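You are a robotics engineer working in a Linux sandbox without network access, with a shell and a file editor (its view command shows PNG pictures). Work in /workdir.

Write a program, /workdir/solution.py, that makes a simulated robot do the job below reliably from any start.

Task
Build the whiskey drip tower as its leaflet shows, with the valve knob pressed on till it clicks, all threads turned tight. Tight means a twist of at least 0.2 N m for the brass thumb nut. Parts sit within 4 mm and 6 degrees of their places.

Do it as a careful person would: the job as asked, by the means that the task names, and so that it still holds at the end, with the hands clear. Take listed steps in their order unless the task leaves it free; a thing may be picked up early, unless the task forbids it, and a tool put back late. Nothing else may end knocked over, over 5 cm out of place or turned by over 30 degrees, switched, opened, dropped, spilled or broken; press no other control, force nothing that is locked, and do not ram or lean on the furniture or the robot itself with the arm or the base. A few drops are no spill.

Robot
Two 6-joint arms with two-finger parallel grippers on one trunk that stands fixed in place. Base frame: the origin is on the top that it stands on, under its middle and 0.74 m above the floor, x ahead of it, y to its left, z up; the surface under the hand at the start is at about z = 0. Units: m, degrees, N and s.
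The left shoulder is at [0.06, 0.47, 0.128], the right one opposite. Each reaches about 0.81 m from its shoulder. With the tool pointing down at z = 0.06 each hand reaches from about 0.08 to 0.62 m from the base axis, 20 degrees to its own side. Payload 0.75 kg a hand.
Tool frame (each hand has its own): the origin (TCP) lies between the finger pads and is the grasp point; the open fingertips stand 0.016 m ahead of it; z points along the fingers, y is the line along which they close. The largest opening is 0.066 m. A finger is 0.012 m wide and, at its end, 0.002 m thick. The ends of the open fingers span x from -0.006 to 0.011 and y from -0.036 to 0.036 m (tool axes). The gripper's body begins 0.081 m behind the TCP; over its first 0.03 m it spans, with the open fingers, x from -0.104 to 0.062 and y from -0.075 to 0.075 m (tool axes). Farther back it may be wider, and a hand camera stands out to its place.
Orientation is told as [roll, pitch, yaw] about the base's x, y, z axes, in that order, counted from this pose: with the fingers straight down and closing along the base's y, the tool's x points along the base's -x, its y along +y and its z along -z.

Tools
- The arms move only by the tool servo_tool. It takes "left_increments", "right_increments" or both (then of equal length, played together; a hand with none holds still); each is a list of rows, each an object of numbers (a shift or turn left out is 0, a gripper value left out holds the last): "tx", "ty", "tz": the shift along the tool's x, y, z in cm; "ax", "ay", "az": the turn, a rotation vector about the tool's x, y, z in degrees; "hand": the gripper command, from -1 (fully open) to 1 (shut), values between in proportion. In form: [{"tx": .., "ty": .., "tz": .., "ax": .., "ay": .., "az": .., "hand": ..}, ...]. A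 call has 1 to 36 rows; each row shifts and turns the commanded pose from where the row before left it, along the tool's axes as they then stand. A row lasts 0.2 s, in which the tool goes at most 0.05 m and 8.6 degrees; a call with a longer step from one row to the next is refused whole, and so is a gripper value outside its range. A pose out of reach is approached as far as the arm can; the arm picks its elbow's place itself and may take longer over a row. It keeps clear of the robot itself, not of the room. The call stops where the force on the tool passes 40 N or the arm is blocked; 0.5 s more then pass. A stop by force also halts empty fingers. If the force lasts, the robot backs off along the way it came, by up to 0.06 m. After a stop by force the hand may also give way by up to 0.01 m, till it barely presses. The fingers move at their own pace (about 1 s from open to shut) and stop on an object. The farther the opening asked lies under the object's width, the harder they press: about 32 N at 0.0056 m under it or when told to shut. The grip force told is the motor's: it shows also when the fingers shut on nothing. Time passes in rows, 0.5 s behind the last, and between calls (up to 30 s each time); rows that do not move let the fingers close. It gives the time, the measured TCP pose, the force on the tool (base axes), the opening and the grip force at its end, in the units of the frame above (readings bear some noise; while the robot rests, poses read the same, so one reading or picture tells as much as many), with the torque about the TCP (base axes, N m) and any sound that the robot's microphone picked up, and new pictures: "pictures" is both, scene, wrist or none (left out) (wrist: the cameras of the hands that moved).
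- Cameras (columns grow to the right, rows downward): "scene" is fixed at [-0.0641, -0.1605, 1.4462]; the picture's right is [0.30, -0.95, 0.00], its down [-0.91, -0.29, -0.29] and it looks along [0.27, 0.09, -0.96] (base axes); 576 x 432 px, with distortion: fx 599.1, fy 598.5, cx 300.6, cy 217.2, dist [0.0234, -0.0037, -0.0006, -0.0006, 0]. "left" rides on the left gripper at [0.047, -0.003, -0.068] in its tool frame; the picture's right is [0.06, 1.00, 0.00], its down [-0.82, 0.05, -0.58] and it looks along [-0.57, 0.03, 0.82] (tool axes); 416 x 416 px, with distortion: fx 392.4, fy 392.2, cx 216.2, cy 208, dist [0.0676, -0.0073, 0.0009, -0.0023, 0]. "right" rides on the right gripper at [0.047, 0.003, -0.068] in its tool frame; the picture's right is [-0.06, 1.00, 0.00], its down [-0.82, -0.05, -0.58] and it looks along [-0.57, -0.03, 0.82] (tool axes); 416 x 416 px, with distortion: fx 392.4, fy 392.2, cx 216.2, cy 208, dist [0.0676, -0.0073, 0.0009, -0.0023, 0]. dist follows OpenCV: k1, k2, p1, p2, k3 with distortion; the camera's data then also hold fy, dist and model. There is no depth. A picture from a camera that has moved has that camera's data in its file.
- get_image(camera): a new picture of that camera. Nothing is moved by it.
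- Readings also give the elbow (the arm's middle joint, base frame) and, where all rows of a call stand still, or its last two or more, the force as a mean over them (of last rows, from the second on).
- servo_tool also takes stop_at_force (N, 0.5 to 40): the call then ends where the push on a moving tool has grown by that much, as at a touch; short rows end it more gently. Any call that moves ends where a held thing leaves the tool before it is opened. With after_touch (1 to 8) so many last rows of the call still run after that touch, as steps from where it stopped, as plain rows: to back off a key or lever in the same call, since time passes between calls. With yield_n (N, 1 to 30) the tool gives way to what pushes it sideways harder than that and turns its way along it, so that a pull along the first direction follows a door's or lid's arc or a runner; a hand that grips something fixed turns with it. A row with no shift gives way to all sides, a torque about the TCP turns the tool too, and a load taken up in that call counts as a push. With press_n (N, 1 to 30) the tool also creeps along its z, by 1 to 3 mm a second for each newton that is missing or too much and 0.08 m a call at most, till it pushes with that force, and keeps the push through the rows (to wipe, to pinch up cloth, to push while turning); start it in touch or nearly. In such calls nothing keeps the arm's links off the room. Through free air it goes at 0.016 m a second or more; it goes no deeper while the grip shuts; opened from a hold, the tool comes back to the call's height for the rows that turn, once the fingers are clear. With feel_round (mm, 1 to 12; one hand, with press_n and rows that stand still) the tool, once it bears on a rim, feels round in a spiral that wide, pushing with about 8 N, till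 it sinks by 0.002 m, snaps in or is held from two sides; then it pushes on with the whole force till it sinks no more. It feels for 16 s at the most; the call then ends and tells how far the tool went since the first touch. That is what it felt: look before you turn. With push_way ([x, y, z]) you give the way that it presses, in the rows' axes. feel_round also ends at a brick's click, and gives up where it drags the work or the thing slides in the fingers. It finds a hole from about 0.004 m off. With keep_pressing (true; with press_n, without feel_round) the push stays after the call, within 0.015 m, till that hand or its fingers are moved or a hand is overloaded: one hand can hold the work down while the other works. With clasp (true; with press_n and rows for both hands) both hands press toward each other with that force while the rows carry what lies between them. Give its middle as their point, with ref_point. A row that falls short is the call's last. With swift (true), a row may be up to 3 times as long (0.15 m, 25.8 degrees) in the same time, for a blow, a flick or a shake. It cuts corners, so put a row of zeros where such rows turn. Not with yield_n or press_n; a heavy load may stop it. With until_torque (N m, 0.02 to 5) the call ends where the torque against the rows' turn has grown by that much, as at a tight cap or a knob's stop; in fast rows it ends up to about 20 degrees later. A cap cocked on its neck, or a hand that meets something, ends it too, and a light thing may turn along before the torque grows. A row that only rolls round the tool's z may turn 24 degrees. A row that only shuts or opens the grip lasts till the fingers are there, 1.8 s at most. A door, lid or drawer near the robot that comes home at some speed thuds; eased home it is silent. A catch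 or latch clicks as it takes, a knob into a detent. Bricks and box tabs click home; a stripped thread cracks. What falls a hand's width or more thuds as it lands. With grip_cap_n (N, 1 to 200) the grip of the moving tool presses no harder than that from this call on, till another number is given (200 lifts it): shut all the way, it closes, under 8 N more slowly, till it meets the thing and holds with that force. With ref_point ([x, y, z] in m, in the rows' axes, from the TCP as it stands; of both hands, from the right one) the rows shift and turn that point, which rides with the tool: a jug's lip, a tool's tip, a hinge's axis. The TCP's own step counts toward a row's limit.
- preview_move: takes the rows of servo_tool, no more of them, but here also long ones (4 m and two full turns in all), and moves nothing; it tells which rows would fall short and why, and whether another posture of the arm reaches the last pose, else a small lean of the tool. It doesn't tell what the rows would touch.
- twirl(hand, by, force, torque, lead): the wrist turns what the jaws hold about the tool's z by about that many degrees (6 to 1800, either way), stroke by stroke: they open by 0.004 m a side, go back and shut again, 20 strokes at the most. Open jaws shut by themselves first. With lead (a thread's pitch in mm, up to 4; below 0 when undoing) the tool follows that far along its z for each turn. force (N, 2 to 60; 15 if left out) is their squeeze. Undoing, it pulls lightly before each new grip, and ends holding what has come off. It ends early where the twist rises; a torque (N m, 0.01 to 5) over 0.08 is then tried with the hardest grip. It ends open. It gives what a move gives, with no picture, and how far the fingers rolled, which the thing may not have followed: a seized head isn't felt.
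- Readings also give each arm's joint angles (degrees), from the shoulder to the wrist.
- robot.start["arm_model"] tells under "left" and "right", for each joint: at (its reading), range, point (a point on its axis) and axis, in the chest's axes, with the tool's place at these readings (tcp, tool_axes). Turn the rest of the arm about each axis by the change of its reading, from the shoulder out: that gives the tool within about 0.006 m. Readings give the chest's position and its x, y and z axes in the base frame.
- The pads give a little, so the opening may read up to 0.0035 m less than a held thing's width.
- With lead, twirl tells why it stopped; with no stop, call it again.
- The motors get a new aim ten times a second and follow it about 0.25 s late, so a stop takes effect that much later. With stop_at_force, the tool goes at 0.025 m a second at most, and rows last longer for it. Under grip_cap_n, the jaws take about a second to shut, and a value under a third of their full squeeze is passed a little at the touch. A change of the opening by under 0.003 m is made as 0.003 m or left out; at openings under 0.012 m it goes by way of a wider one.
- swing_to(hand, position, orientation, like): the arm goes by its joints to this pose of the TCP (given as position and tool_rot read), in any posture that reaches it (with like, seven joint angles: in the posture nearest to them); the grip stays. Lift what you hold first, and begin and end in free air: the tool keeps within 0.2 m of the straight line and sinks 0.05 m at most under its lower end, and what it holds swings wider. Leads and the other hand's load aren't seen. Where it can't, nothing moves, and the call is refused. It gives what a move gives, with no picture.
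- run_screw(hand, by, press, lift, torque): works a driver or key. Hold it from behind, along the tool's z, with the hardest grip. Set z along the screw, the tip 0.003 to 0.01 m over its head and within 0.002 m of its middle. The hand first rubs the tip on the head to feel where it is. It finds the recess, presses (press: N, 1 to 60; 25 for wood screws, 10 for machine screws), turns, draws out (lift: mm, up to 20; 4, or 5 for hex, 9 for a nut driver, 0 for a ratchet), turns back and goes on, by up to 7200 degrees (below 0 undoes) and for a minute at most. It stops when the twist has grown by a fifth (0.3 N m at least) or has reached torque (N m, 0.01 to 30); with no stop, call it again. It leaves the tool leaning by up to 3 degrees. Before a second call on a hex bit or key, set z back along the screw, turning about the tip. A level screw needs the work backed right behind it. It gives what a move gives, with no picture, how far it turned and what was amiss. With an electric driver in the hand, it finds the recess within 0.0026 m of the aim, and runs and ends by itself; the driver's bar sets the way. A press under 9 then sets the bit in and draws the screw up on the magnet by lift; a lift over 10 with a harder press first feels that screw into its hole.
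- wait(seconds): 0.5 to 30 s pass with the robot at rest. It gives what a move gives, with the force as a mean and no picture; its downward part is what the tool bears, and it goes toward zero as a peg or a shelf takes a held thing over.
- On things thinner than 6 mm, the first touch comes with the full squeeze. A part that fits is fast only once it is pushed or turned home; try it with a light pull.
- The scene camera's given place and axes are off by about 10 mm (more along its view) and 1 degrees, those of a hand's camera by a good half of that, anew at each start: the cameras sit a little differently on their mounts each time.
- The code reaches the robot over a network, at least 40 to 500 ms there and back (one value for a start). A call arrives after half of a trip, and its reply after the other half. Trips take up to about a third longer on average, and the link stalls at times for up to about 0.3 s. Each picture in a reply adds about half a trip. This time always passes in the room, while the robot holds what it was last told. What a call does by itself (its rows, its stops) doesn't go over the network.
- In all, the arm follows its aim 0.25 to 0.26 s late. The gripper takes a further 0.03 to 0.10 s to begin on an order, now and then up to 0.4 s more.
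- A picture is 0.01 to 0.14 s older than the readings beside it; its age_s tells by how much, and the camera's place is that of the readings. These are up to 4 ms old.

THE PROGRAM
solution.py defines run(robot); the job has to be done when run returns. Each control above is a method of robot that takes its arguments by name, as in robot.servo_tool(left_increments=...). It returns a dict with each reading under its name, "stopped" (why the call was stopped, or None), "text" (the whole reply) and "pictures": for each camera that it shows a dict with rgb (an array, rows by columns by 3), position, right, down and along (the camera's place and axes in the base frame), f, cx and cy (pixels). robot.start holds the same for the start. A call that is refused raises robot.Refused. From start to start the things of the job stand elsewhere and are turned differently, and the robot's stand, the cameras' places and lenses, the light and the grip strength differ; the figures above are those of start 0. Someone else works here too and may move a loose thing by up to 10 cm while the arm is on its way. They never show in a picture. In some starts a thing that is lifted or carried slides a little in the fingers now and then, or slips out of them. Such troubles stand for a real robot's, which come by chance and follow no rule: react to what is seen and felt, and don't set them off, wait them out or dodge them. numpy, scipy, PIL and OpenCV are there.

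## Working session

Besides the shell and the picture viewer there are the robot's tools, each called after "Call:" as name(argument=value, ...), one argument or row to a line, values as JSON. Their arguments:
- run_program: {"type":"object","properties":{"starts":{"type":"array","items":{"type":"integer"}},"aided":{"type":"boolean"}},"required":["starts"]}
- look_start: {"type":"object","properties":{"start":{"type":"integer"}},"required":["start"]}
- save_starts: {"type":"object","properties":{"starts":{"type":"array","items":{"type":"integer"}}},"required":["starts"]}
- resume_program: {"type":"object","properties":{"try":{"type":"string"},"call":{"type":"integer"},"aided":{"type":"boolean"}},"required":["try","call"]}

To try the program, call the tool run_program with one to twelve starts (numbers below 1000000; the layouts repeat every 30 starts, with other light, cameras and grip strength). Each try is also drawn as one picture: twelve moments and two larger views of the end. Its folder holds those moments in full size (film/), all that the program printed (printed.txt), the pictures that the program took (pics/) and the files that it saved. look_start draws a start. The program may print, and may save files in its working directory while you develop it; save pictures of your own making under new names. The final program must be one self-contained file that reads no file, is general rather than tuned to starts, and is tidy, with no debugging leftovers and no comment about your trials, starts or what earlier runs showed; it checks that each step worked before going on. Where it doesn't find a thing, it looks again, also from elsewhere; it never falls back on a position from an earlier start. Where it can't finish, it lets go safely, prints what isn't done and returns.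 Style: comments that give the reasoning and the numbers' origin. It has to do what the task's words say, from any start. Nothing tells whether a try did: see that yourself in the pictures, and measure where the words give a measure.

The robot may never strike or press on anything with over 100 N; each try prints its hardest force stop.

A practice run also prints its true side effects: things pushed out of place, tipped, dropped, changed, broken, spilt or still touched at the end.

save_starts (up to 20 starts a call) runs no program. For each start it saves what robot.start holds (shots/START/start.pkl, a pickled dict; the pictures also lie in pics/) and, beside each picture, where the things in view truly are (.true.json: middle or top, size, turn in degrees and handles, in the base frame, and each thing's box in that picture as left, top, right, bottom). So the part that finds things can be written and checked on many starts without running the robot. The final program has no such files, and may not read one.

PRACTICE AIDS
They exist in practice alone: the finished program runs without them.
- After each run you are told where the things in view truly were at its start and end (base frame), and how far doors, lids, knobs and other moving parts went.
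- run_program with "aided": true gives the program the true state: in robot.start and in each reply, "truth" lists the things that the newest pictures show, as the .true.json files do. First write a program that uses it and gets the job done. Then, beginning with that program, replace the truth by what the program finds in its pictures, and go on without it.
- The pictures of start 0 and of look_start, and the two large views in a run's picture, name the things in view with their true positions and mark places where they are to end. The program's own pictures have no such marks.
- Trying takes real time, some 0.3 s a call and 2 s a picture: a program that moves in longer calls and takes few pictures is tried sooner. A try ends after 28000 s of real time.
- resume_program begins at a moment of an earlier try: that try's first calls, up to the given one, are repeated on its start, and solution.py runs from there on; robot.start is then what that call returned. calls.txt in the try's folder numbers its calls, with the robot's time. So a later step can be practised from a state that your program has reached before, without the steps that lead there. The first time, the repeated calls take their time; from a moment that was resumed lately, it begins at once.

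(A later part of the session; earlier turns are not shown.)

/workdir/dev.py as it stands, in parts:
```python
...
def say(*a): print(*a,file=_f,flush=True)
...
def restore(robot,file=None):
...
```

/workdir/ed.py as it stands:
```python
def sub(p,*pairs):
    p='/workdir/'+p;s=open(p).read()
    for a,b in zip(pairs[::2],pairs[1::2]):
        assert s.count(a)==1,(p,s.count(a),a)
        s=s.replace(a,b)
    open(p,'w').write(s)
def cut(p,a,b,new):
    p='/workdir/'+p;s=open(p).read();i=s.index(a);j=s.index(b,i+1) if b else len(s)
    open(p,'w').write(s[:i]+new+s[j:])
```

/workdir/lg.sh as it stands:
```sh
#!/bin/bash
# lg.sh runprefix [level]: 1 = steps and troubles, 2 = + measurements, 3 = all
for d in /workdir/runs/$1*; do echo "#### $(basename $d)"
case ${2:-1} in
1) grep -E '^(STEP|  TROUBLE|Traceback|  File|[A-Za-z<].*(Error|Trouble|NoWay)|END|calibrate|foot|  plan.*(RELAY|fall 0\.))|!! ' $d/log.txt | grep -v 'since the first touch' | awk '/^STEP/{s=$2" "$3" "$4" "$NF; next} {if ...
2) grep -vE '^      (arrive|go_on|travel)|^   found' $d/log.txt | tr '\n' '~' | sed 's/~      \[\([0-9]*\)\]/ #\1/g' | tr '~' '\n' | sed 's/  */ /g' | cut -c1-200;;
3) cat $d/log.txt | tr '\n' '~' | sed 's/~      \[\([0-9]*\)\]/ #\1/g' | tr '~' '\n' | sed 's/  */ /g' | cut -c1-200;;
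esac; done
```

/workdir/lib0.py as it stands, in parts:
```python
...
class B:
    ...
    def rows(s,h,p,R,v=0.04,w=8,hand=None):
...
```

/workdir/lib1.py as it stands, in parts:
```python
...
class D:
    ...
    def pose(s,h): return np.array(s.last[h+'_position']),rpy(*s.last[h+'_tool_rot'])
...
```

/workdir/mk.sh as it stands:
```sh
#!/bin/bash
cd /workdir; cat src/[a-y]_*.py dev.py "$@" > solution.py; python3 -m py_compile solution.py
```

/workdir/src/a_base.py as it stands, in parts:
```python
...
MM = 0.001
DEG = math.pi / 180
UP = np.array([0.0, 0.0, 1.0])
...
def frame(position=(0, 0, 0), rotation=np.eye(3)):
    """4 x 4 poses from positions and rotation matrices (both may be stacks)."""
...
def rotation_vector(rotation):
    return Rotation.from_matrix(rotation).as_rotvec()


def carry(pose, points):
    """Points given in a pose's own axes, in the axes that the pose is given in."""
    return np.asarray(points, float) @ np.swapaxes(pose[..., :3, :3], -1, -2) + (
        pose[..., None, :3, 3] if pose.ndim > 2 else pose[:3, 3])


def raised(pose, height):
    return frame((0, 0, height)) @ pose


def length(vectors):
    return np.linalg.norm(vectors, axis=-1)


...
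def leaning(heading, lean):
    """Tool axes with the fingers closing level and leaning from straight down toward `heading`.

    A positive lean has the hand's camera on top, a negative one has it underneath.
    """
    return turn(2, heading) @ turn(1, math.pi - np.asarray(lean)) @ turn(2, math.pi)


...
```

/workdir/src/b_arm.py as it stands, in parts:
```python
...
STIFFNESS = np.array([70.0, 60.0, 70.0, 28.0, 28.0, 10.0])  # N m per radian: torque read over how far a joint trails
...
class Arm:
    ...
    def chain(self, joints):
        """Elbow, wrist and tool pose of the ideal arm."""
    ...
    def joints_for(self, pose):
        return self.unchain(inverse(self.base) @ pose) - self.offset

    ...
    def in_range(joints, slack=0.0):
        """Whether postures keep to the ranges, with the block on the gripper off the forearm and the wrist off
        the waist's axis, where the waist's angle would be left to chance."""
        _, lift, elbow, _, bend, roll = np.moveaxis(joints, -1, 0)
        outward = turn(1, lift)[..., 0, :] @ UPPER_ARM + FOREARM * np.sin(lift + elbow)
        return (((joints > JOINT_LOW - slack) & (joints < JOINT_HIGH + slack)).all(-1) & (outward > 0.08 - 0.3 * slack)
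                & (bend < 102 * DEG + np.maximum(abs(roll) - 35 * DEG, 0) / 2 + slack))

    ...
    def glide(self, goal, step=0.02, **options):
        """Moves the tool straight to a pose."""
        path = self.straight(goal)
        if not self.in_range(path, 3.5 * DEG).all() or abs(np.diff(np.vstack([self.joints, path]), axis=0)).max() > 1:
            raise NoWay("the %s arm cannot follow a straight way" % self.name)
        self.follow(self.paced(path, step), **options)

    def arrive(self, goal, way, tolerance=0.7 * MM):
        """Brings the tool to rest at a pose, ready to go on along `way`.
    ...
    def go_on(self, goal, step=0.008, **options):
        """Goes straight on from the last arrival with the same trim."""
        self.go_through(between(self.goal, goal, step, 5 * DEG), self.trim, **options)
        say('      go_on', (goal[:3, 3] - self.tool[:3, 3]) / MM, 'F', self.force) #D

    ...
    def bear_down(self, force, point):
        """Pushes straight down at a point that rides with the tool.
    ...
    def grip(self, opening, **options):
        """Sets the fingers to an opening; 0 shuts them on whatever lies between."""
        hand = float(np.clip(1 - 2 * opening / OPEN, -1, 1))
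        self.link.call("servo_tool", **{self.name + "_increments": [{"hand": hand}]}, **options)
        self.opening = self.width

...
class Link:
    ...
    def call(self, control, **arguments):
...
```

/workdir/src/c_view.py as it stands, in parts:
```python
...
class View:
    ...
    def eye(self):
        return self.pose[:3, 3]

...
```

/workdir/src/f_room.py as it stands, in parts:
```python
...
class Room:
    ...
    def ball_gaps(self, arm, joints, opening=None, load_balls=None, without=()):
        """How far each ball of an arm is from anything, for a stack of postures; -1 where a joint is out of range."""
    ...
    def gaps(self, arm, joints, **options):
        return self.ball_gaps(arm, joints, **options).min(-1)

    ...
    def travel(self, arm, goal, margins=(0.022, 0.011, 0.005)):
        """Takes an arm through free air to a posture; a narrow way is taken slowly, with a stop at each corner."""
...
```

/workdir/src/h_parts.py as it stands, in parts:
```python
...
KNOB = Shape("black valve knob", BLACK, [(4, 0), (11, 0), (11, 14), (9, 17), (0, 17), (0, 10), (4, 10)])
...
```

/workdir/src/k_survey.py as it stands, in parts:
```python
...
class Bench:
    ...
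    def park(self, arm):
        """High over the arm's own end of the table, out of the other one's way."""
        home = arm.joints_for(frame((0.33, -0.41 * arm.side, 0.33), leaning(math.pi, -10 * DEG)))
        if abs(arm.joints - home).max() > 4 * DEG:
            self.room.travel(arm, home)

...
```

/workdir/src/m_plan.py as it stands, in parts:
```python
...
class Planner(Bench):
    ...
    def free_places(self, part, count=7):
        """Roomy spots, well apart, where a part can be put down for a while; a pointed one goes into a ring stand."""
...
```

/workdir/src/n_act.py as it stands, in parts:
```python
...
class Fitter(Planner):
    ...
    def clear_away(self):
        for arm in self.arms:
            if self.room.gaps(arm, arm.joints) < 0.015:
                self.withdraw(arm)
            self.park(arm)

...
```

```bash
cd /workdir && cat > e16.py <<'EOF'
def jac(a,q):
    T=a.chain(q)[2];D=a.chain(q+1e-5*np.eye(6))[2]
    return np.c_[D[:,:3,3]-T[:3,3],rotation_vector(D[:,:3,:3]@T[:3,:3].T)]/1e-5
def run1(robot):
    b,x=restore(robot);b.clear_away();STIFFNESS[:]=(80,80,80,10,10,10)
    knob=[p for p in b.room.parts if p.shape is KNOB][0]
    spots=[p.pose[:3,3] for p in b.free_places(knob)];say(spots);out=[]
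    for arm in b.arms:
      arm.grip(0)
      for side in (0,50):
        best=None
        for s in spots:
            v=(s-arm.shoulder);h=math.atan2(v[1],v[0])+side*DEG
            for lean in (50,):
                T=frame(s+.003*UP,leaning(h,lean*DEG))@frame((0,0,-.016))
                if T[2,2]>0 or T[:2,2]@v[:2]<0: T=frame(s+.003*UP,leaning(h+math.pi,lean*DEG))@frame((0,0,-.016))
                q=arm.joints_for(raised(T,.03))
                if arm.in_range(q) and arm.in_range(arm.joints_for(T)) and b.room.gaps(arm,q)>.015 and (best is None or length(v)>best[0]): best=(length(v),T)
        if best is None: say('none');continue
        T=best[1];b.room.travel(arm,arm.joints_for(raised(T,.03)));arm.arrive(raised(T,.008),-UP,2*MM);arm.go_on(raised(T,-.001));say(arm.name,side,arm.joints/DEG)
        p0=carry(arm.tool,(0,0,.016));rows=[]
        for f in (3,6,10,14,18,22,26,14,0):
            arm.bear_down(f,carry(arm.tool,(0,0,.016)));b.link.call('wait',seconds=.6)
            w=np.r_[arm.force,b.link.reading[arm.name+'_moment']];tau=-jac(arm,arm.joints)@w;rows.append((tau,arm.aim-arm.joints))
            say(f,w,(carry(arm.tool,(0,0,.016))-p0)/MM,'tau',tau,'lag',(arm.aim-arm.joints)/DEG)
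        r=np.array(rows[1:7]);say('K',[round(np.polyfit(r[:,1,j],r[:,0,j],1)[0],1) for j in range(6)])
        arm.glide(raised(arm.tool,.04))
      b.park(arm)
EOF
./mk.sh e16.py
```

```text
(no output)
```

Call:
resume_program(
  try="021_start6",
  call=574,
)

```text
start 6: the program ran to its end; ended at 1351 s after 13 calls; force stops 1, the hardest at 43 N; side effects: none; picture: runs/034_start6/film.png
truly, at the start (base frame, m): tower foot middle [0.411, 0.016, 0.125], turned -77.0 degrees; catch flask middle [0.2, 0.033, 0.034], turned 88.0 degrees; short copper spacer middle [0.269, 0.194, 0.052], turned -90.0 degrees; long black spacer middle [0.319, 0.219, 0.062], turned -90.0 degrees; short copper spacer middle [0.269, 0.244, 0.052], turned -90.0 degrees; long black spacer middle [0.319, 0.269, 0.062], turned -90.0 degrees; short copper spacer middle [0.269, 0.294, 0.052], turned -90.0 degrees; long black spacer middle [0.319, 0.319, 0.062], turned -90.0 degrees; walnut tower deck middle [0.451, 0.386, 0.024], turned -90.0 degrees; walnut tower deck middle [0.451, 0.234, 0.024], turned -90.0 degrees; clear spice jar middle [0.297, -0.439, 0.035], turned -88.0 degrees; stem filter middle [0.553, -0.272, 0.045], turned -108.0 degrees; spice basket middle [0.259, -0.065, 0.028], turned 50.0 degrees; drip spreader middle [0.286, -0.309, 0.016], turned -42.0 degrees; amber whiskey tank middle [0.502, -0.335, 0.037], turned -155.0 degrees; valve rod middle [0.49, -0.27, 0.057], turned -90.0 degrees
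truly, at the end (base frame, m): tower foot middle [0.411, 0.016, 0.125], turned -77.0 degrees; long black spacer middle [0.461, 0.027, 0.168], turned 174.0 degrees; short copper spacer middle [0.356, 0.06, 0.062], turned -108.0 degrees; long black spacer middle [0.356, 0.06, 0.168], turned 133.0 degrees; short copper spacer middle [0.379, -0.048, 0.062], turned -148.0 degrees; long black spacer middle [0.319, 0.32, 0.062], turned -90.0 degrees; walnut tower deck middle [0.414, 0.017, 0.11], turned -78.0 degrees; walnut tower deck middle [0.451, 0.234, 0.024], turned -90.0 degrees; clear spice jar middle [0.407, 0.017, 0.127], turned 72.0 degrees; stem filter middle [0.406, 0.016, 0.157], turned -144.0 degrees; spice basket middle [0.406, 0.016, 0.15], turned 124.0 degrees; drip spreader middle [0.407, 0.016, 0.186], turned 24.0 degrees; amber whiskey tank middle [0.502, -0.335, 0.037], turned -155.0 degrees; valve rod middle [0.49, -0.27, 0.057], turned -90.0 degrees; tank lid middle [0.508, -0.478, 0.01], turned 52.0 degrees; brass thumb nut middle [0.19, 0.475, 0.008], turned 48.0 degrees
```

```bash
cd /workdir && ./lg.sh 034 3 | cut -c1-200
```

```text
#### 034_start6
restore ../021_start6/ck_done10_1317.5.pkl
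[array([ 0.24, -0.01, 0. ]), array([0.22, 0.09, 0. ]), array([ 0.22, -0.11, 0. ]), array([ 0.14, -0.01, 0. ]), array([0.28, 0.17, 0.01]), array([0.12, 0.09, 0. ]), array([ 0.28, -0.19, 0.01])]
none
 arrive [-0.57 -2.97 4.49]
 arrive [-0.31 -1.44 2.11]
 go_on [ 1.44 0.79 -5.2 ] F [-1.4 6.1 21.2]
left 50 [ 88.61 18.89 125.62 -72.79 49.45 -46.5 ]
3 [ 4.2 0.4 21. 0.79 2.77 -0.41] [ 0.12 -0.03 -4.3 ] tau [ 1.18 6.82 3.53 0.62 -0.52 0.35] lag [ 0.74 1.61 0.89 0.84 -0.47 0.58]
 !! t=1351 stopped in row 5 (left hand): the force on the tool passed its limit at 43 N (the readings are from after the stop); the commanded pose is now the measured one stops so far: 1, the hardest 
Traceback (most recent call last):
 File "solution.py", line 2348, in run
 try: run1(robot)
 



^^^^^^^
 File "solution.py", line 2374, in run1
 arm.bear_down(f,carry(arm.tool,(0,0,.016)));b.link.call('wait',seconds=.6)
 












^^^^^^^^^^^^^^^^^^^^^^^^^^^^^^
 File "solution.py", line 369, in bear_down
 self.play(np.linspace(self.aim, here + wind + np.clip(3 * wind, -deadband(here), deadband(here)), 6)[1:])
 








^^^^^^^^^^^^^^^^^^^^^^^^^^^^^^^^^^^^^^^^^^^^^^^^^^^^^^^^^^^^^^^^^^^^^^^^^^^^^^^^^^^^^^^^^^^^^^^^
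 File "solution.py", line 252, in play
 raise Stopped("the %s arm was stopped: %s" % (self.name, reading["stopped"]))
<run_path>.Stopped: the left arm was stopped: stopped in row 5 (left hand): the force on the tool passed its limit at 43 N (the readings are from after the stop); the commanded pose is now the measure

END t=1347 real 26
```

```bash
cd /workdir && python3 - <<'EOF'
from ed import *
sub('e16.py',"for lean in (50,):","for lean in (40,-40):","b.room.gaps(arm,q)>.015","b.room.gaps(arm,q)>.024 and b.room.ball_gaps(arm,arm.joints_for(T))[32:].min()>.01","for side in (0,50)","for side in (0,35,-35)","raised(T,-.001)","raised(T,.001)")
EOF
./mk.sh e16.py
```

```text
(no output)
```

Call:
resume_program(
  try="021_start6",
  call=574,
)

```text
start 6: the program ran to its end; ended at 1349 s after 13 calls; force stops 1, the hardest at 46 N; side effects: none; picture: runs/035_start6/film.png
truly, at the start (base frame, m): tower foot middle [0.411, 0.016, 0.125], turned -77.0 degrees; catch flask middle [0.2, 0.033, 0.034], turned 88.0 degrees; short copper spacer middle [0.269, 0.194, 0.052], turned -90.0 degrees; long black spacer middle [0.319, 0.219, 0.062], turned -90.0 degrees; short copper spacer middle [0.269, 0.244, 0.052], turned -90.0 degrees; long black spacer middle [0.319, 0.269, 0.062], turned -90.0 degrees; short copper spacer middle [0.269, 0.294, 0.052], turned -90.0 degrees; long black spacer middle [0.319, 0.319, 0.062], turned -90.0 degrees; walnut tower deck middle [0.451, 0.386, 0.024], turned -90.0 degrees; walnut tower deck middle [0.451, 0.234, 0.024], turned -90.0 degrees; clear spice jar middle [0.297, -0.439, 0.035], turned -88.0 degrees; stem filter middle [0.553, -0.272, 0.045], turned -108.0 degrees; spice basket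 middle [0.259, -0.065, 0.028], turned 50.0 degrees; drip spreader middle [0.286, -0.309, 0.016], turned -42.0 degrees; amber whiskey tank middle [0.502, -0.335, 0.037], turned -155.0 degrees; valve rod middle [0.49, -0.27, 0.057], turned -90.0 degrees
truly, at the end (base frame, m): tower foot middle [0.411, 0.016, 0.125], turned -77.0 degrees; long black spacer middle [0.461, 0.027, 0.168], turned 174.0 degrees; short copper spacer middle [0.356, 0.06, 0.062], turned -108.0 degrees; long black spacer middle [0.356, 0.06, 0.168], turned 133.0 degrees; short copper spacer middle [0.379, -0.048, 0.062], turned -148.0 degrees; long black spacer middle [0.319, 0.32, 0.062], turned -90.0 degrees; walnut tower deck middle [0.414, 0.017, 0.11], turned -78.0 degrees; walnut tower deck middle [0.451, 0.234, 0.024], turned -90.0 degrees; clear spice jar middle [0.407, 0.017, 0.127], turned 72.0 degrees; stem filter middle [0.406, 0.016, 0.157], turned -144.0 degrees; spice basket middle [0.406, 0.016, 0.15], turned 124.0 degrees; drip spreader middle [0.407, 0.016, 0.186], turned 24.0 degrees; amber whiskey tank middle [0.502, -0.335, 0.037], turned -155.0 degrees; valve rod middle [0.49, -0.27, 0.057], turned -90.0 degrees; tank lid middle [0.508, -0.478, 0.01], turned 52.0 degrees; brass thumb nut middle [0.19, 0.475, 0.008], turned 48.0 degrees
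```

```bash
cd /workdir && ./lg.sh 035 3 | grep -v arrive | cut -c1-200
```

```text
#### 035_start6
restore ../021_start6/ck_done10_1317.5.pkl
[array([ 0.24, -0.01, 0. ]), array([0.22, 0.09, 0. ]), array([ 0.22, -0.11, 0. ]), array([ 0.14, -0.01, 0. ]), array([0.28, 0.17, 0.01]), array([0.12, 0.09, 0. ]), array([ 0.28, -0.19, 0.01])]
 go_on [-1.13 0.32 -1.86] F [-0.2 1.7 5.8]
left 0 [70.27 50.17 57.75 3.61 32.39 0.78]
3 [ 0.7 -2.9 15.3 -0.27 -0.1 0.03] [-0.99 3.44 -0.44] tau [-0.17 10.96 7.29 -0.14 2.64 -0.01] lag [-0.02 2.58 1.47 0.37 0.94 -0.52]
6 [ 4.4 -13.2 27.2 -0.32 -0.15 0. ] [-2.86 8.68 -0.85] tau [-0.11 20.04 14.83 -0.21 5.8 0.03] lag [ 0.03 4.13 2.53 0.14 2.26 -0.18]
 !! t=1348 stopped in row 5 (left hand): the force on the tool passed its limit at 46 N (the readings are from after the stop); the commanded pose is now the measured one stops so far: 1, the hardest 
Traceback (most recent call last):
 File "solution.py", line 2348, in run
 try: run1(robot)
 



^^^^^^^
 File "solution.py", line 2374, in run1
 arm.bear_down(f,carry(arm.tool,(0,0,.016)));b.link.call('wait',seconds=.6)
 












^^^^^^^^^^^^^^^^^^^^^^^^^^^^^^
 File "solution.py", line 369, in bear_down
 self.play(np.linspace(self.aim, here + wind + np.clip(3 * wind, -deadband(here), deadband(here)), 6)[1:])
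 








^^^^^^^^^^^^^^^^^^^^^^^^^^^^^^^^^^^^^^^^^^^^^^^^^^^^^^^^^^^^^^^^^^^^^^^^^^^^^^^^^^^^^^^^^^^^^^^^
 File "solution.py", line 252, in play
 raise Stopped("the %s arm was stopped: %s" % (self.name, reading["stopped"]))
<run_path>.Stopped: the left arm was stopped: stopped in row 5 (left hand): the force on the tool passed its limit at 46 N (the readings are from after the stop); the commanded pose is now the measure

END t=1345 real 28
```

```bash
cd /workdir && python3 - <<'EOF'
from ed import *
sub('e16.py',"(80,80,80,10,10,10)","(330,330,380,130,130,60)","(3,6,10,14,18,22,26,14,0)","(0,3,6,10,14,18,22,10,0)")
EOF
./mk.sh e16.py
```

```text
(no output)
```

Call:
resume_program(
  try="021_start6",
  call=574,
)

```text
start 6: the program ran to its end; ended at 1583 s after 126 calls; force stops 0; side effects: none; picture: runs/036_start6/film.png
truly, at the start (base frame, m): tower foot middle [0.411, 0.016, 0.125], turned -77.0 degrees; catch flask middle [0.2, 0.033, 0.034], turned 88.0 degrees; short copper spacer middle [0.269, 0.194, 0.052], turned -90.0 degrees; long black spacer middle [0.319, 0.219, 0.062], turned -90.0 degrees; short copper spacer middle [0.269, 0.244, 0.052], turned -90.0 degrees; long black spacer middle [0.319, 0.269, 0.062], turned -90.0 degrees; short copper spacer middle [0.269, 0.294, 0.052], turned -90.0 degrees; long black spacer middle [0.319, 0.319, 0.062], turned -90.0 degrees; walnut tower deck middle [0.451, 0.386, 0.024], turned -90.0 degrees; walnut tower deck middle [0.451, 0.234, 0.024], turned -90.0 degrees; clear spice jar middle [0.297, -0.439, 0.035], turned -88.0 degrees; stem filter middle [0.553, -0.272, 0.045], turned -108.0 degrees; spice basket middle [0.259, -0.065, 0.028], turned 50.0 degrees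; drip spreader middle [0.286, -0.309, 0.016], turned -42.0 degrees; amber whiskey tank middle [0.502, -0.335, 0.037], turned -155.0 degrees; valve rod middle [0.49, -0.27, 0.057], turned -90.0 degrees
truly, at the end (base frame, m): tower foot middle [0.411, 0.016, 0.125], turned -77.0 degrees; long black spacer middle [0.461, 0.027, 0.168], turned 174.0 degrees; short copper spacer middle [0.356, 0.06, 0.062], turned -108.0 degrees; long black spacer middle [0.356, 0.06, 0.168], turned 133.0 degrees; short copper spacer middle [0.379, -0.048, 0.062], turned -148.0 degrees; long black spacer middle [0.319, 0.32, 0.062], turned -90.0 degrees; walnut tower deck middle [0.414, 0.017, 0.11], turned -78.0 degrees; walnut tower deck middle [0.451, 0.234, 0.024], turned -90.0 degrees; clear spice jar middle [0.407, 0.017, 0.127], turned 72.0 degrees; stem filter middle [0.406, 0.016, 0.157], turned -144.0 degrees; spice basket middle [0.406, 0.016, 0.15], turned 124.0 degrees; drip spreader middle [0.407, 0.016, 0.186], turned 24.0 degrees; amber whiskey tank middle [0.502, -0.335, 0.037], turned -155.0 degrees; valve rod middle [0.49, -0.27, 0.057], turned -90.0 degrees; tank lid middle [0.508, -0.478, 0.01], turned 52.0 degrees; brass thumb nut middle [0.19, 0.475, 0.008], turned 48.0 degrees
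```

```bash
cd /workdir && ./lg.sh 036 3 | grep -v arrive | cut -c1-200
```

```text
#### 036_start6
restore ../021_start6/ck_done10_1317.5.pkl
[array([ 0.24, -0.01, 0. ]), array([0.22, 0.09, 0. ]), array([ 0.22, -0.11, 0. ]), array([ 0.14, -0.01, 0. ]), array([0.28, 0.17, 0.01]), array([0.12, 0.09, 0. ]), array([ 0.28, -0.19, 0.01])]
 go_on [-1.13 0.32 -1.86] F [-0.2 1.7 5.8]
left 0 [70.27 50.17 57.75 3.61 32.39 0.78]
0 [ 1.6 -3.9 0.3 -0.04 0.02 -0.02] [-0.03 0.24 0.09] tau [ 0.14 0.65 1.19 -0.01 0.72 -0. ] lag [-0.04 -0.03 0.16 0.29 -0.32 -0.46]
3 [ 0. 0.4 8. -0.21 -0.08 0.05] [-0.11 0.56 -0.12] tau [ 0.14 5.64 3.43 -0.04 1.18 -0.03] lag [-0. 1.3 0.51 0.06 0.32 -0.21]
6 [-0.5 2. 8.8 -0.19 -0.1 0. ] [-0.25 1.01 -0.15] tau [0.13 6. 3.33 0. 1.01 0.03] lag [-0.01 1.66 0.8 0.15 0.3 -0.23]
10 [ 0.5 0.7 11.5 -0.24 -0.09 -0.02] [-0.31 1.37 -0.2 ] tau [0.46 8.03 4.87 0.02 1.63 0.03] lag [ 0.04 2.11 1.11 -0.07 0.52 -0.01]
14 [-0.1 1. 14.5 -0.23 -0.13 0.03] [-0.33 1.55 -0.37] tau [ 0.19 10.03 5.98 -0.02 1.92 0.01] lag [ 0.03 2.48 1.61 0.03 0.52 -0.03]
18 [-0.3 0.1 17. -0.27 -0.18 -0.05] [-0.23 1.93 -0.41] tau [-0.22 11.85 7.25 -0.03 2.39 0.1 ] lag [ 0.02 3. 1.8 0.24 0.77 -0.21]
22 [ 2.2 -5.7 24.6 0.01 -0.14 -0.03] [-0.27 1.83 -0.45] tau [ 0.11 17.37 11.64 -0.01 4.04 0.11] lag [ 0.1 3.55 1.77 -0.31 1.54 0.2 ]
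10 [ 0.6 -4.3 14.2 0.12 -0.03 -0.05] [-0.42 2.42 -0.35] tau [-0.62 9.97 6.76 -0.13 2.3 0.08] lag [ 0.07 2.12 1.15 -0.29 0.35 0.18]
0 [ 0.7 -1. 1.5 -0.02 -0.07 -0.02] [-0.61 2.88 -0.22] tau [0.21 1.18 0.95 0.08 0.42 0.05] lag [ 0.04 0.04 0.04 -0.25 -0.25 -0.02]
K [np.float64(45.0), np.float64(291.4), np.float64(268.0), np.float64(-1.9), np.float64(136.1), np.float64(8.3)]
 go_on [-0.34 -0.59 2.33] F [-0.8 6.7 2.2]
left 35 [ 78.13 59.63 39.8 -29.22 54.73 -123.06]
0 [-2.2 11.1 -0.1 -0.08 -0.09 -0.06] [ 0.08 -0.88 7.25] tau [ 0.93 -1.11 -2.22 -0.04 -1.92 0.04] lag [-0.04 0.02 1.36 -0.42 -1.26 0.84]
3 [-0.3 5.4 1.9 -0.02 -0.02 0. ] [-0.28 1.95 0.01] tau [ 0.97 0.73 -0.35 0.22 -0.85 -0. ] lag [-0.02 0.76 0.49 0.22 -0.2 0.15]
6 [-1.9 6.2 8. -0.16 -0.12 -0.08] [-0.34 2.08 -0.15] tau [ 0.04 4.87 1.93 0.57 -0.38 0.03] lag [-0.08 1.18 1.61 0.45 -0.42 0.24]
10 [-1.1 4.5 11.7 -0.18 -0.2 -0.08] [-0.42 2.1 -0.23] tau [0.18 7.59 3.75 1.04 0.2 0.04] lag [-0.06 1.68 1.82 0.57 -0.21 0.52]
14 [-0.5 6. 15.4 -0.2 -0.24 -0.09] [-0.4 2.08 -0.23] tau [0.88 9.96 4.92 1.51 0.17 0.05] lag [-0.1 2.18 1.93 1.06 0.01 0.27]
18 [-0.8 5.2 16.6 -0.18 -0.12 -0.07] [-0.54 2.02 -0.54] tau [ 0.54 10.8 5.48 1.47 0.35 0.01] lag [-0.12 2.41 2.62 1.17 -0.21 0.39]
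22 [-1.7 4.6 19.9 -0.19 -0.26 -0.09] [-0.59 2.03 -0.51] tau [-0.19 13.1 6.84 1.77 0.7 0.06] lag [-0.12 2.99 2.65 1.49 0.05 0.28]
10 [-0.2 -1.2 13.6 -0.03 -0.02 0.01] [-0.55 2.07 -0.37] tau [-0.38 9.31 5.4 1.13 1.14 -0.02] lag [-0.06 1.54 2.11 0.62 -0.41 0.51]
0 [-1.3 6.9 0.6 -0.11 0. -0.05] [0.37 0.93 6.32] tau [ 0.6 -0.21 -0.96 -0. -1.13 -0.02] lag [ 0.04 -0.1 1.38 -0.23 -0.92 0.53]
K [np.float64(266.0), np.float64(307.4), np.float64(180.0), np.float64(68.1), np.float64(109.6), np.float64(3.2)]
 go_on [ 0.34 -0.3 1.89] F [ 0.7 -0.3 1.5]
left -35 [ 64. 38.72 82.27 51.28 38.77 103.17]
0 [-1.4 1. 0.9 -0.01 -0.15 0.05] [-0.52 0.57 -0.15] tau [-0.58 0.44 -0.07 0.02 -0.19 0.06] lag [ 0.02 -0. 0.02 0.08 -0.28 -0.13]
3 [ 0. 0.4 5.2 -0.09 -0.11 0.13] [-0.4 0.89 -0.55] tau [ 0.2 3.13 1.84 -0.42 0.25 -0.01] lag [ 0.01 1.21 0.51 -0.13 0.14 -0.09]
6 [-0.3 0.9 7. -0.17 -0.08 0.14] [-0.42 1.01 -0.57] tau [ 0.12 4.17 2.35 -0.61 0.2 -0.01] lag [ 0.05 1.51 0.71 -0.44 0.16 -0.15]
10 [ 1.3 -1.6 11.2 -0.12 -0.15 0.07] [-0.4 0.94 -0.62] tau [ 0.54 6.92 4.69 -0.98 0.76 0.07] lag [ 0.1 1.85 1. -0.78 0.1 0.05]
14 [-0.4 1. 15.5 -0.15 -0.14 0.06] [-0.37 0.95 -0.64] tau [ 0. 9.12 5.27 -1.24 0.28 0.08] lag [ 0.09 2.3 1.13 -0.95 0.24 0. ]
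18 [ 1.1 -3.8 17.7 -0.18 0.04 -0.04] [-0.35 0.9 -0.63] tau [-0.06 10.87 7.47 -1.88 0.79 0.05] lag [ 0.22 2.59 1.5 -1.43 -0.07 -0.11]
22 [-1.3 -2.7 19.3 -0.28 -0.21 0.12] [-0.43 0.91 -0.56] tau [-1.07 11.79 7.6 -1.98 0.57 0.12] lag [ 0.11 3.12 1.55 -1.3 0.28 -0.05]
10 [ 1.5 -4.3 10.2 -0.13 0.09 -0.03] [-0.47 0.94 -0.42] tau [ 0.1 6.49 4.97 -1.3 0.72 -0. ] lag [ 0.16 1.85 0.94 -1.08 0. 0.13]
0 [ 0.6 -0.5 -0.4 -0.05 -0.03 0.09] [-0.54 1.08 -0.25] tau [ 0.35 -0.1 0.13 -0.02 0.25 -0.03] lag [ 0.01 -0.03 0.17 0.31 -0.25 -0.63]
K [np.float64(-84.8), np.float64(280.5), np.float64(335.7), np.float64(72.6), np.float64(-68.7), np.float64(27.2)]
none
 go_on [1.1 0.65 2.31] F [0.3 0. 2.1]
right 35 [63.35 35.55 88.03 53.13 37.43 96.2 ]
0 [ 0.8 2.2 -1.3 0.06 -0.05 -0.09] [-0.08 -0.33 -0.41] tau [ 0.16 -0.41 0.36 -0.07 0.42 -0.02] lag [-0.01 -0.01 -0.02 0.12 -0.02 -0.17]
3 [ 1.4 1.4 7.1 -0.02 0.05 0.12] [-0.35 -0.65 -0.52] tau [ 0.41 4.16 2.97 -0.6 0.33 0.05] lag [ 0.06 1.18 0.44 -0.53 0. 0.22]
6 [ 0.3 2. 6.8 0.12 -0.13 -0.05] [-0.34 -0.64 -0.61] tau [-0.12 4.2 3.09 -0.68 0.45 0.07] lag [-0. 1.52 0.61 -0.41 0.32 -0.26]
10 [-0.7 0.5 11.5 0.2 -0.17 -0.11] [-0.34 -0.65 -0.64] tau [-0.36 6.75 4.21 -1.02 0.28 0.07] lag [ 0.13 1.83 0.89 -0.94 0.11 0.3 ]
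14 [-0.9 1.4 14.2 0.21 -0.16 -0.06] [-0.35 -0.55 -0.64] tau [-0.67 8.36 5.36 -1.31 0.3 0.11] lag [ 0.05 2.27 1.13 -0.66 0.27 -0.3 ]
18 [ 2.3 3.2 17.3 0.11 0.02 0.05] [-0.34 -0.55 -0.65] tau [ 0.68 10.25 7.2 -1.63 0.81 0.05] lag [ 0.14 2.65 1.25 -1.25 0.27 0.24]
22 [-0.3 -0.1 19.9 0.18 -0.13 -0.12] [-0.32 -0.58 -0.78] tau [-0.03 11.41 6.92 -1.68 0.34 0.04] lag [ 0.07 3.03 1.64 -0.73 0.21 -0.22]
10 [ 0.2 0.9 10.8 0.12 -0.14 -0.08] [-0.3 -0.61 -0.59] tau [ 0.04 6.35 4.12 -0.94 0.39 0.06] lag [ 0.03 1.89 0.99 -0.27 0.14 -0.4 ]
0 [ 2.1 3.3 -1.6 -0.02 0.12 0.07] [ 0.02 -0.48 -0.38] tau [ 0.53 -0.56 0.61 -0.1 0.5 -0.03] lag [-0. 0.03 -0.01 0.02 0.09 -0.25]
K [np.float64(185.5), np.float64(246.0), np.float64(226.1), np.float64(58.8), np.float64(40.8), np.float64(-1.7)]
 go_on [-0.16 -0.52 -0.54] F [0.1 2.1 1.3]
right -35 [ 78.02 53.17 51.8 -31.98 49.55 -122.2 ]
0 [-0.3 -5.4 -0.2 0.07 0.01 0.03] [-0.06 -0.14 0.89] tau [ 0.94 -0.61 -1.26 -0.03 -0.93 -0.01] lag [-0.01 0.02 0.18 -0.15 -0.28 0.1 ]
3 [-1.2 -7. 4.4 0.14 -0.01 0.01] [-0.47 -2.03 -3.54] tau [ 0.74 2.27 0.12 0.21 -0.86 -0.06] lag [ 0.02 0.97 0.52 -0.02 -0.04 0.14]
6 [-1.1 -2.7 7.6 0.08 -0.08 0.09] [-0.48 -1.81 -3.61] tau [-0.2 4.77 2.3 0.55 0.14 0.06] lag [-0. 1.59 0.69 0.53 0.45 -0.12]
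10 [ 1. 2. 10.3 -0.01 -0.03 -0.05] [-0.55 -1.71 -3.66] tau [ 0.25 6.98 4.41 0.94 0.98 -0.02] lag [-0.03 2. 1.04 0.78 0.38 -0.11]
14 [ 0.3 -0.2 13.8 0.04 -0.08 -0.01] [-0.57 -1.66 -3.72] tau [0.24 9.09 5.25 1.2 0.87 0. ] lag [-0.03 2.34 1.55 0.86 0.2 -0.16]
18 [-0.3 -2.9 17. 0.21 -0.09 0.07] [-0.64 -1.74 -3.73] tau [ 0.36 11.06 5.97 1.4 0.76 -0.02] lag [-0.04 2.96 1.38 1.33 0.64 -0.15]
22 [-0.2 -4.2 20.5 0.17 -0.1 0.08] [-0.69 -1.73 -3.74] tau [ 0.69 13.17 6.95 1.74 0.68 0.01] lag [-0.04 3.37 1.71 1.52 0.67 -0.07]
10 [ 0.2 1.7 10.4 0.04 -0.07 0. ] [-0.55 -1.76 -3.61] tau [-0.24 7.05 4.38 0.93 0.99 0. ] lag [ 0.01 1.98 1.15 0.62 0.24 -0.32]
0 [-0.6 1.2 -0.8 -0.08 0.1 -0.04] [-0.64 -1.98 -2.85] tau [-0.59 -0.51 -0.15 -0.24 0.1 -0.03] lag [ 0.03 0.12 -0.03 -0.2 -0.07 -0.13]
K [np.float64(44.6), np.float64(261.3), np.float64(288.5), np.float64(56.8), np.float64(93.7), np.float64(-11.6)]
END t=1583 real 253
```

```bash
cd /workdir; ls; wc -l src/*.py dev.py; cat mk.sh; cat ed.py; cat dev.py
```

```text
__pycache__
at.sh
ba1.py
cal1.pkl
cal9.pkl
ck.py
dbg.sh
dev.py
e1.py
e10.py
e11.py
e12.py
e13.py
e14.py
e15.py
e16.py
e2.py
e3.py
e4.py
e5.py
e6.py
e7.py
e8.py
e9.py
ed.py
fake.py
fake2.py
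fit1.py
fit2.py
geo.py
kin.py
last.sh
lg.sh
lib0.py
lib1.py
log.txt
mk.sh
off.py
pics
runs
sec.py
shots
show.py
solution.py
src
src_bak1
src_bak2
start0
t1.py
t10.py
t11.py
t12.py
t13.py
t14.py
t15.py
t16.py
t17.py
t18.py
t19.py
t2.py
t20.py
t3.py
t4.py
t5.py
t6.py
t7.py
t8.py
t9.py
tab.py
v
   121 src/a_base.py
   275 src/b_arm.py
   121 src/c_view.py
   100 src/d_cal.py
   230 src/f_room.py
   133 src/g_shape.py
    39 src/h_parts.py
   111 src/i_fit.py
   203 src/j_find.py
   230 src/k_survey.py
   179 src/m_plan.py
   292 src/n_act.py
   117 src/o_turn.py
   138 src/p_job.py
    62 dev.py
  2351 total
#!/bin/bash
cd /workdir; cat src/[a-y]_*.py dev.py "$@" > solution.py; python3 -m py_compile solution.py
def sub(p,*pairs):
    p='/workdir/'+p;s=open(p).read()
    for a,b in zip(pairs[::2],pairs[1::2]):
        assert s.count(a)==1,(p,s.count(a),a)
        s=s.replace(a,b)
    open(p,'w').write(s)
def cut(p,a,b,new):
    p='/workdir/'+p;s=open(p).read();i=s.index(a);j=s.index(b,i+1) if b else len(s)
    open(p,'w').write(s[:i]+new+s[j:])
import pickle,sys,time,os,glob
_f=open('log.txt','w')
def say(*a): print(*a,file=_f,flush=True)
np.set_printoptions(precision=2,suppress=True,linewidth=220)
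def extra(r): return ' | '.join(l for l in r['text'].split('\n') if not l.startswith(('t:','left','right','chest')))[:400]
def note(r):
    if r.get('stopped') or extra(r): say('      !! t=%.0f'%r['t'],r.get('stopped') or '',extra(r))
TRIES=5;T0=time.time();VIEWS=[];_n=[0]
def vplain(v): return dict({k:x for k,x in v.__dict__.items() if k in('focal','centre','size','rgb','joints','opening','tool','pose')},name=v.arm.name,told=v.arm.told_mount,cal=(v.arm.offset,v.arm.base,v.arm.mount))
def vdump(v,tag=''): VIEWS.append((v,tag))
def vsave():
    if VIEWS: pickle.dump([dict(vplain(v),tag=t) for v,t in VIEWS],open('views.pkl','wb'))
def shot(tag,views,guesses,point=None):
    _n[0]+=1;ims=[];os.makedirs('dbg',exist_ok=True)
    for v in views:
        im=cv2.resize(v.rgb[...,::-1],None,fx=2,fy=2,interpolation=cv2.INTER_CUBIC)
        for g,col in zip(guesses,((0,255,0),(255,0,255),(255,255,0))):
            p,_,d=g.shape.edges(carry(inverse(g.pose),v.eye));p=carry(g.pose,p[d])
            if g.focus: p=p[length(p-g.focus[0])<g.focus[1]]
            uv=v.project(p)
            for x,y in uv[v.clear_at(uv)]: cv2.circle(im,(int(2*x+1),int(2*y+1)),1,col,-1)
        c=np.clip(2*v.project(carry(guesses[0].pose,guesses[0].shape.middle) if point is None else point),250,582)
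        ims.append(cv2.getRectSubPix(im,(500,500),tuple(map(float,c))))
    if ims: cv2.imwrite('dbg/%03d_%s.jpg'%(_n[0],tag),np.hstack(ims))
    say('      [%d]'%_n[0])
    pickle.dump(([vplain(v) for v in views],[(g.shape.name,g.pose) for g in guesses]),open('dbg/%03d.pkl'%_n[0],'wb'))
SHAPES={s.name:s for s in globals().values() if isinstance(s,Shape)}
class _P(pickle.Pickler):
    def persistent_id(self,o): return o.name if isinstance(o,Shape) else STEPS.index(o) if isinstance(o,Step) else 'LINK' if isinstance(o,Link) else None
def keep(b,tag,**extra):
    t=b.link.reading['t'];_P(open('ck_%s_%.1f.pkl'%(tag,t),'wb')).dump((b,extra));tag=='hover' or say('== keep',tag,t,'cpu %.0f real %.0f'%(time.process_time(),time.time()-T0))
def restore(robot,file=None):
    link=Link(robot);s=os.getcwd().split('_start')[-1]
    class U(pickle.Unpickler):
        def persistent_load(self,k): return link if k=='LINK' else STEPS[k] if isinstance(k,int) else SHAPES[k]
        def find_class(self,m,n): return globals()[n] if n in globals() and m.startswith('<') else super().find_class(m,n)
    f=sorted(glob.glob('../*_start%s/ck_*_%.1f.pkl'%(s,robot.start['t'])))
    f=[file] if file else [x for x in f if 'trouble' not in x] or f
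    if f:
        say('restore',f[-1]);b,x=U(open(f[-1],'rb')).load()
        if not hasattr(b.room,'pegs'): b.room.pegs=[b.room.fixed.pop()]
        if not hasattr(b,'placed'):
            del b.step
            b.marks=[];b.secured=set();b.placed={};V=[]
            for st in STEPS:
                for p in b.room.parts:
                    if p.fitted and p.shape is st.shape and length(p.pose[:3,3]-b.seat_of(st)[:3,3])<.01: b.placed[st]=p
            for d in pickle.load(open(os.path.dirname(f[-1])+'/views.pkl','rb')):
                v=View.__new__(View);v.__dict__.update(d);v.arm=b.arms[d['name']=='right'];V.append(v)
            b.learn_slab(V)
        return b,x
TRACK=[]
def track(a):
    r=a.link.reading;TRACK.append((r['t'],a.name,a.aim.copy(),a.joints,a.force,np.array(r[a.name+'_moment']),a.load.shape.name if a.load else None))
LAST=20
def run(robot):
    import types
    m=sys.modules.setdefault(__name__,types.ModuleType(__name__));m.__dict__.update({k:v for k,v in globals().items() if isinstance(v,type)})
    try: run1(robot)
    except Exception:
        import traceback;say(traceback.format_exc())
    vsave();pickle.dump(TRACK,open('track.pkl','wb'));say('END t=%.0f real %.0f'%(TRACK[-1][0] if TRACK else 0,time.time()-T0))
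```

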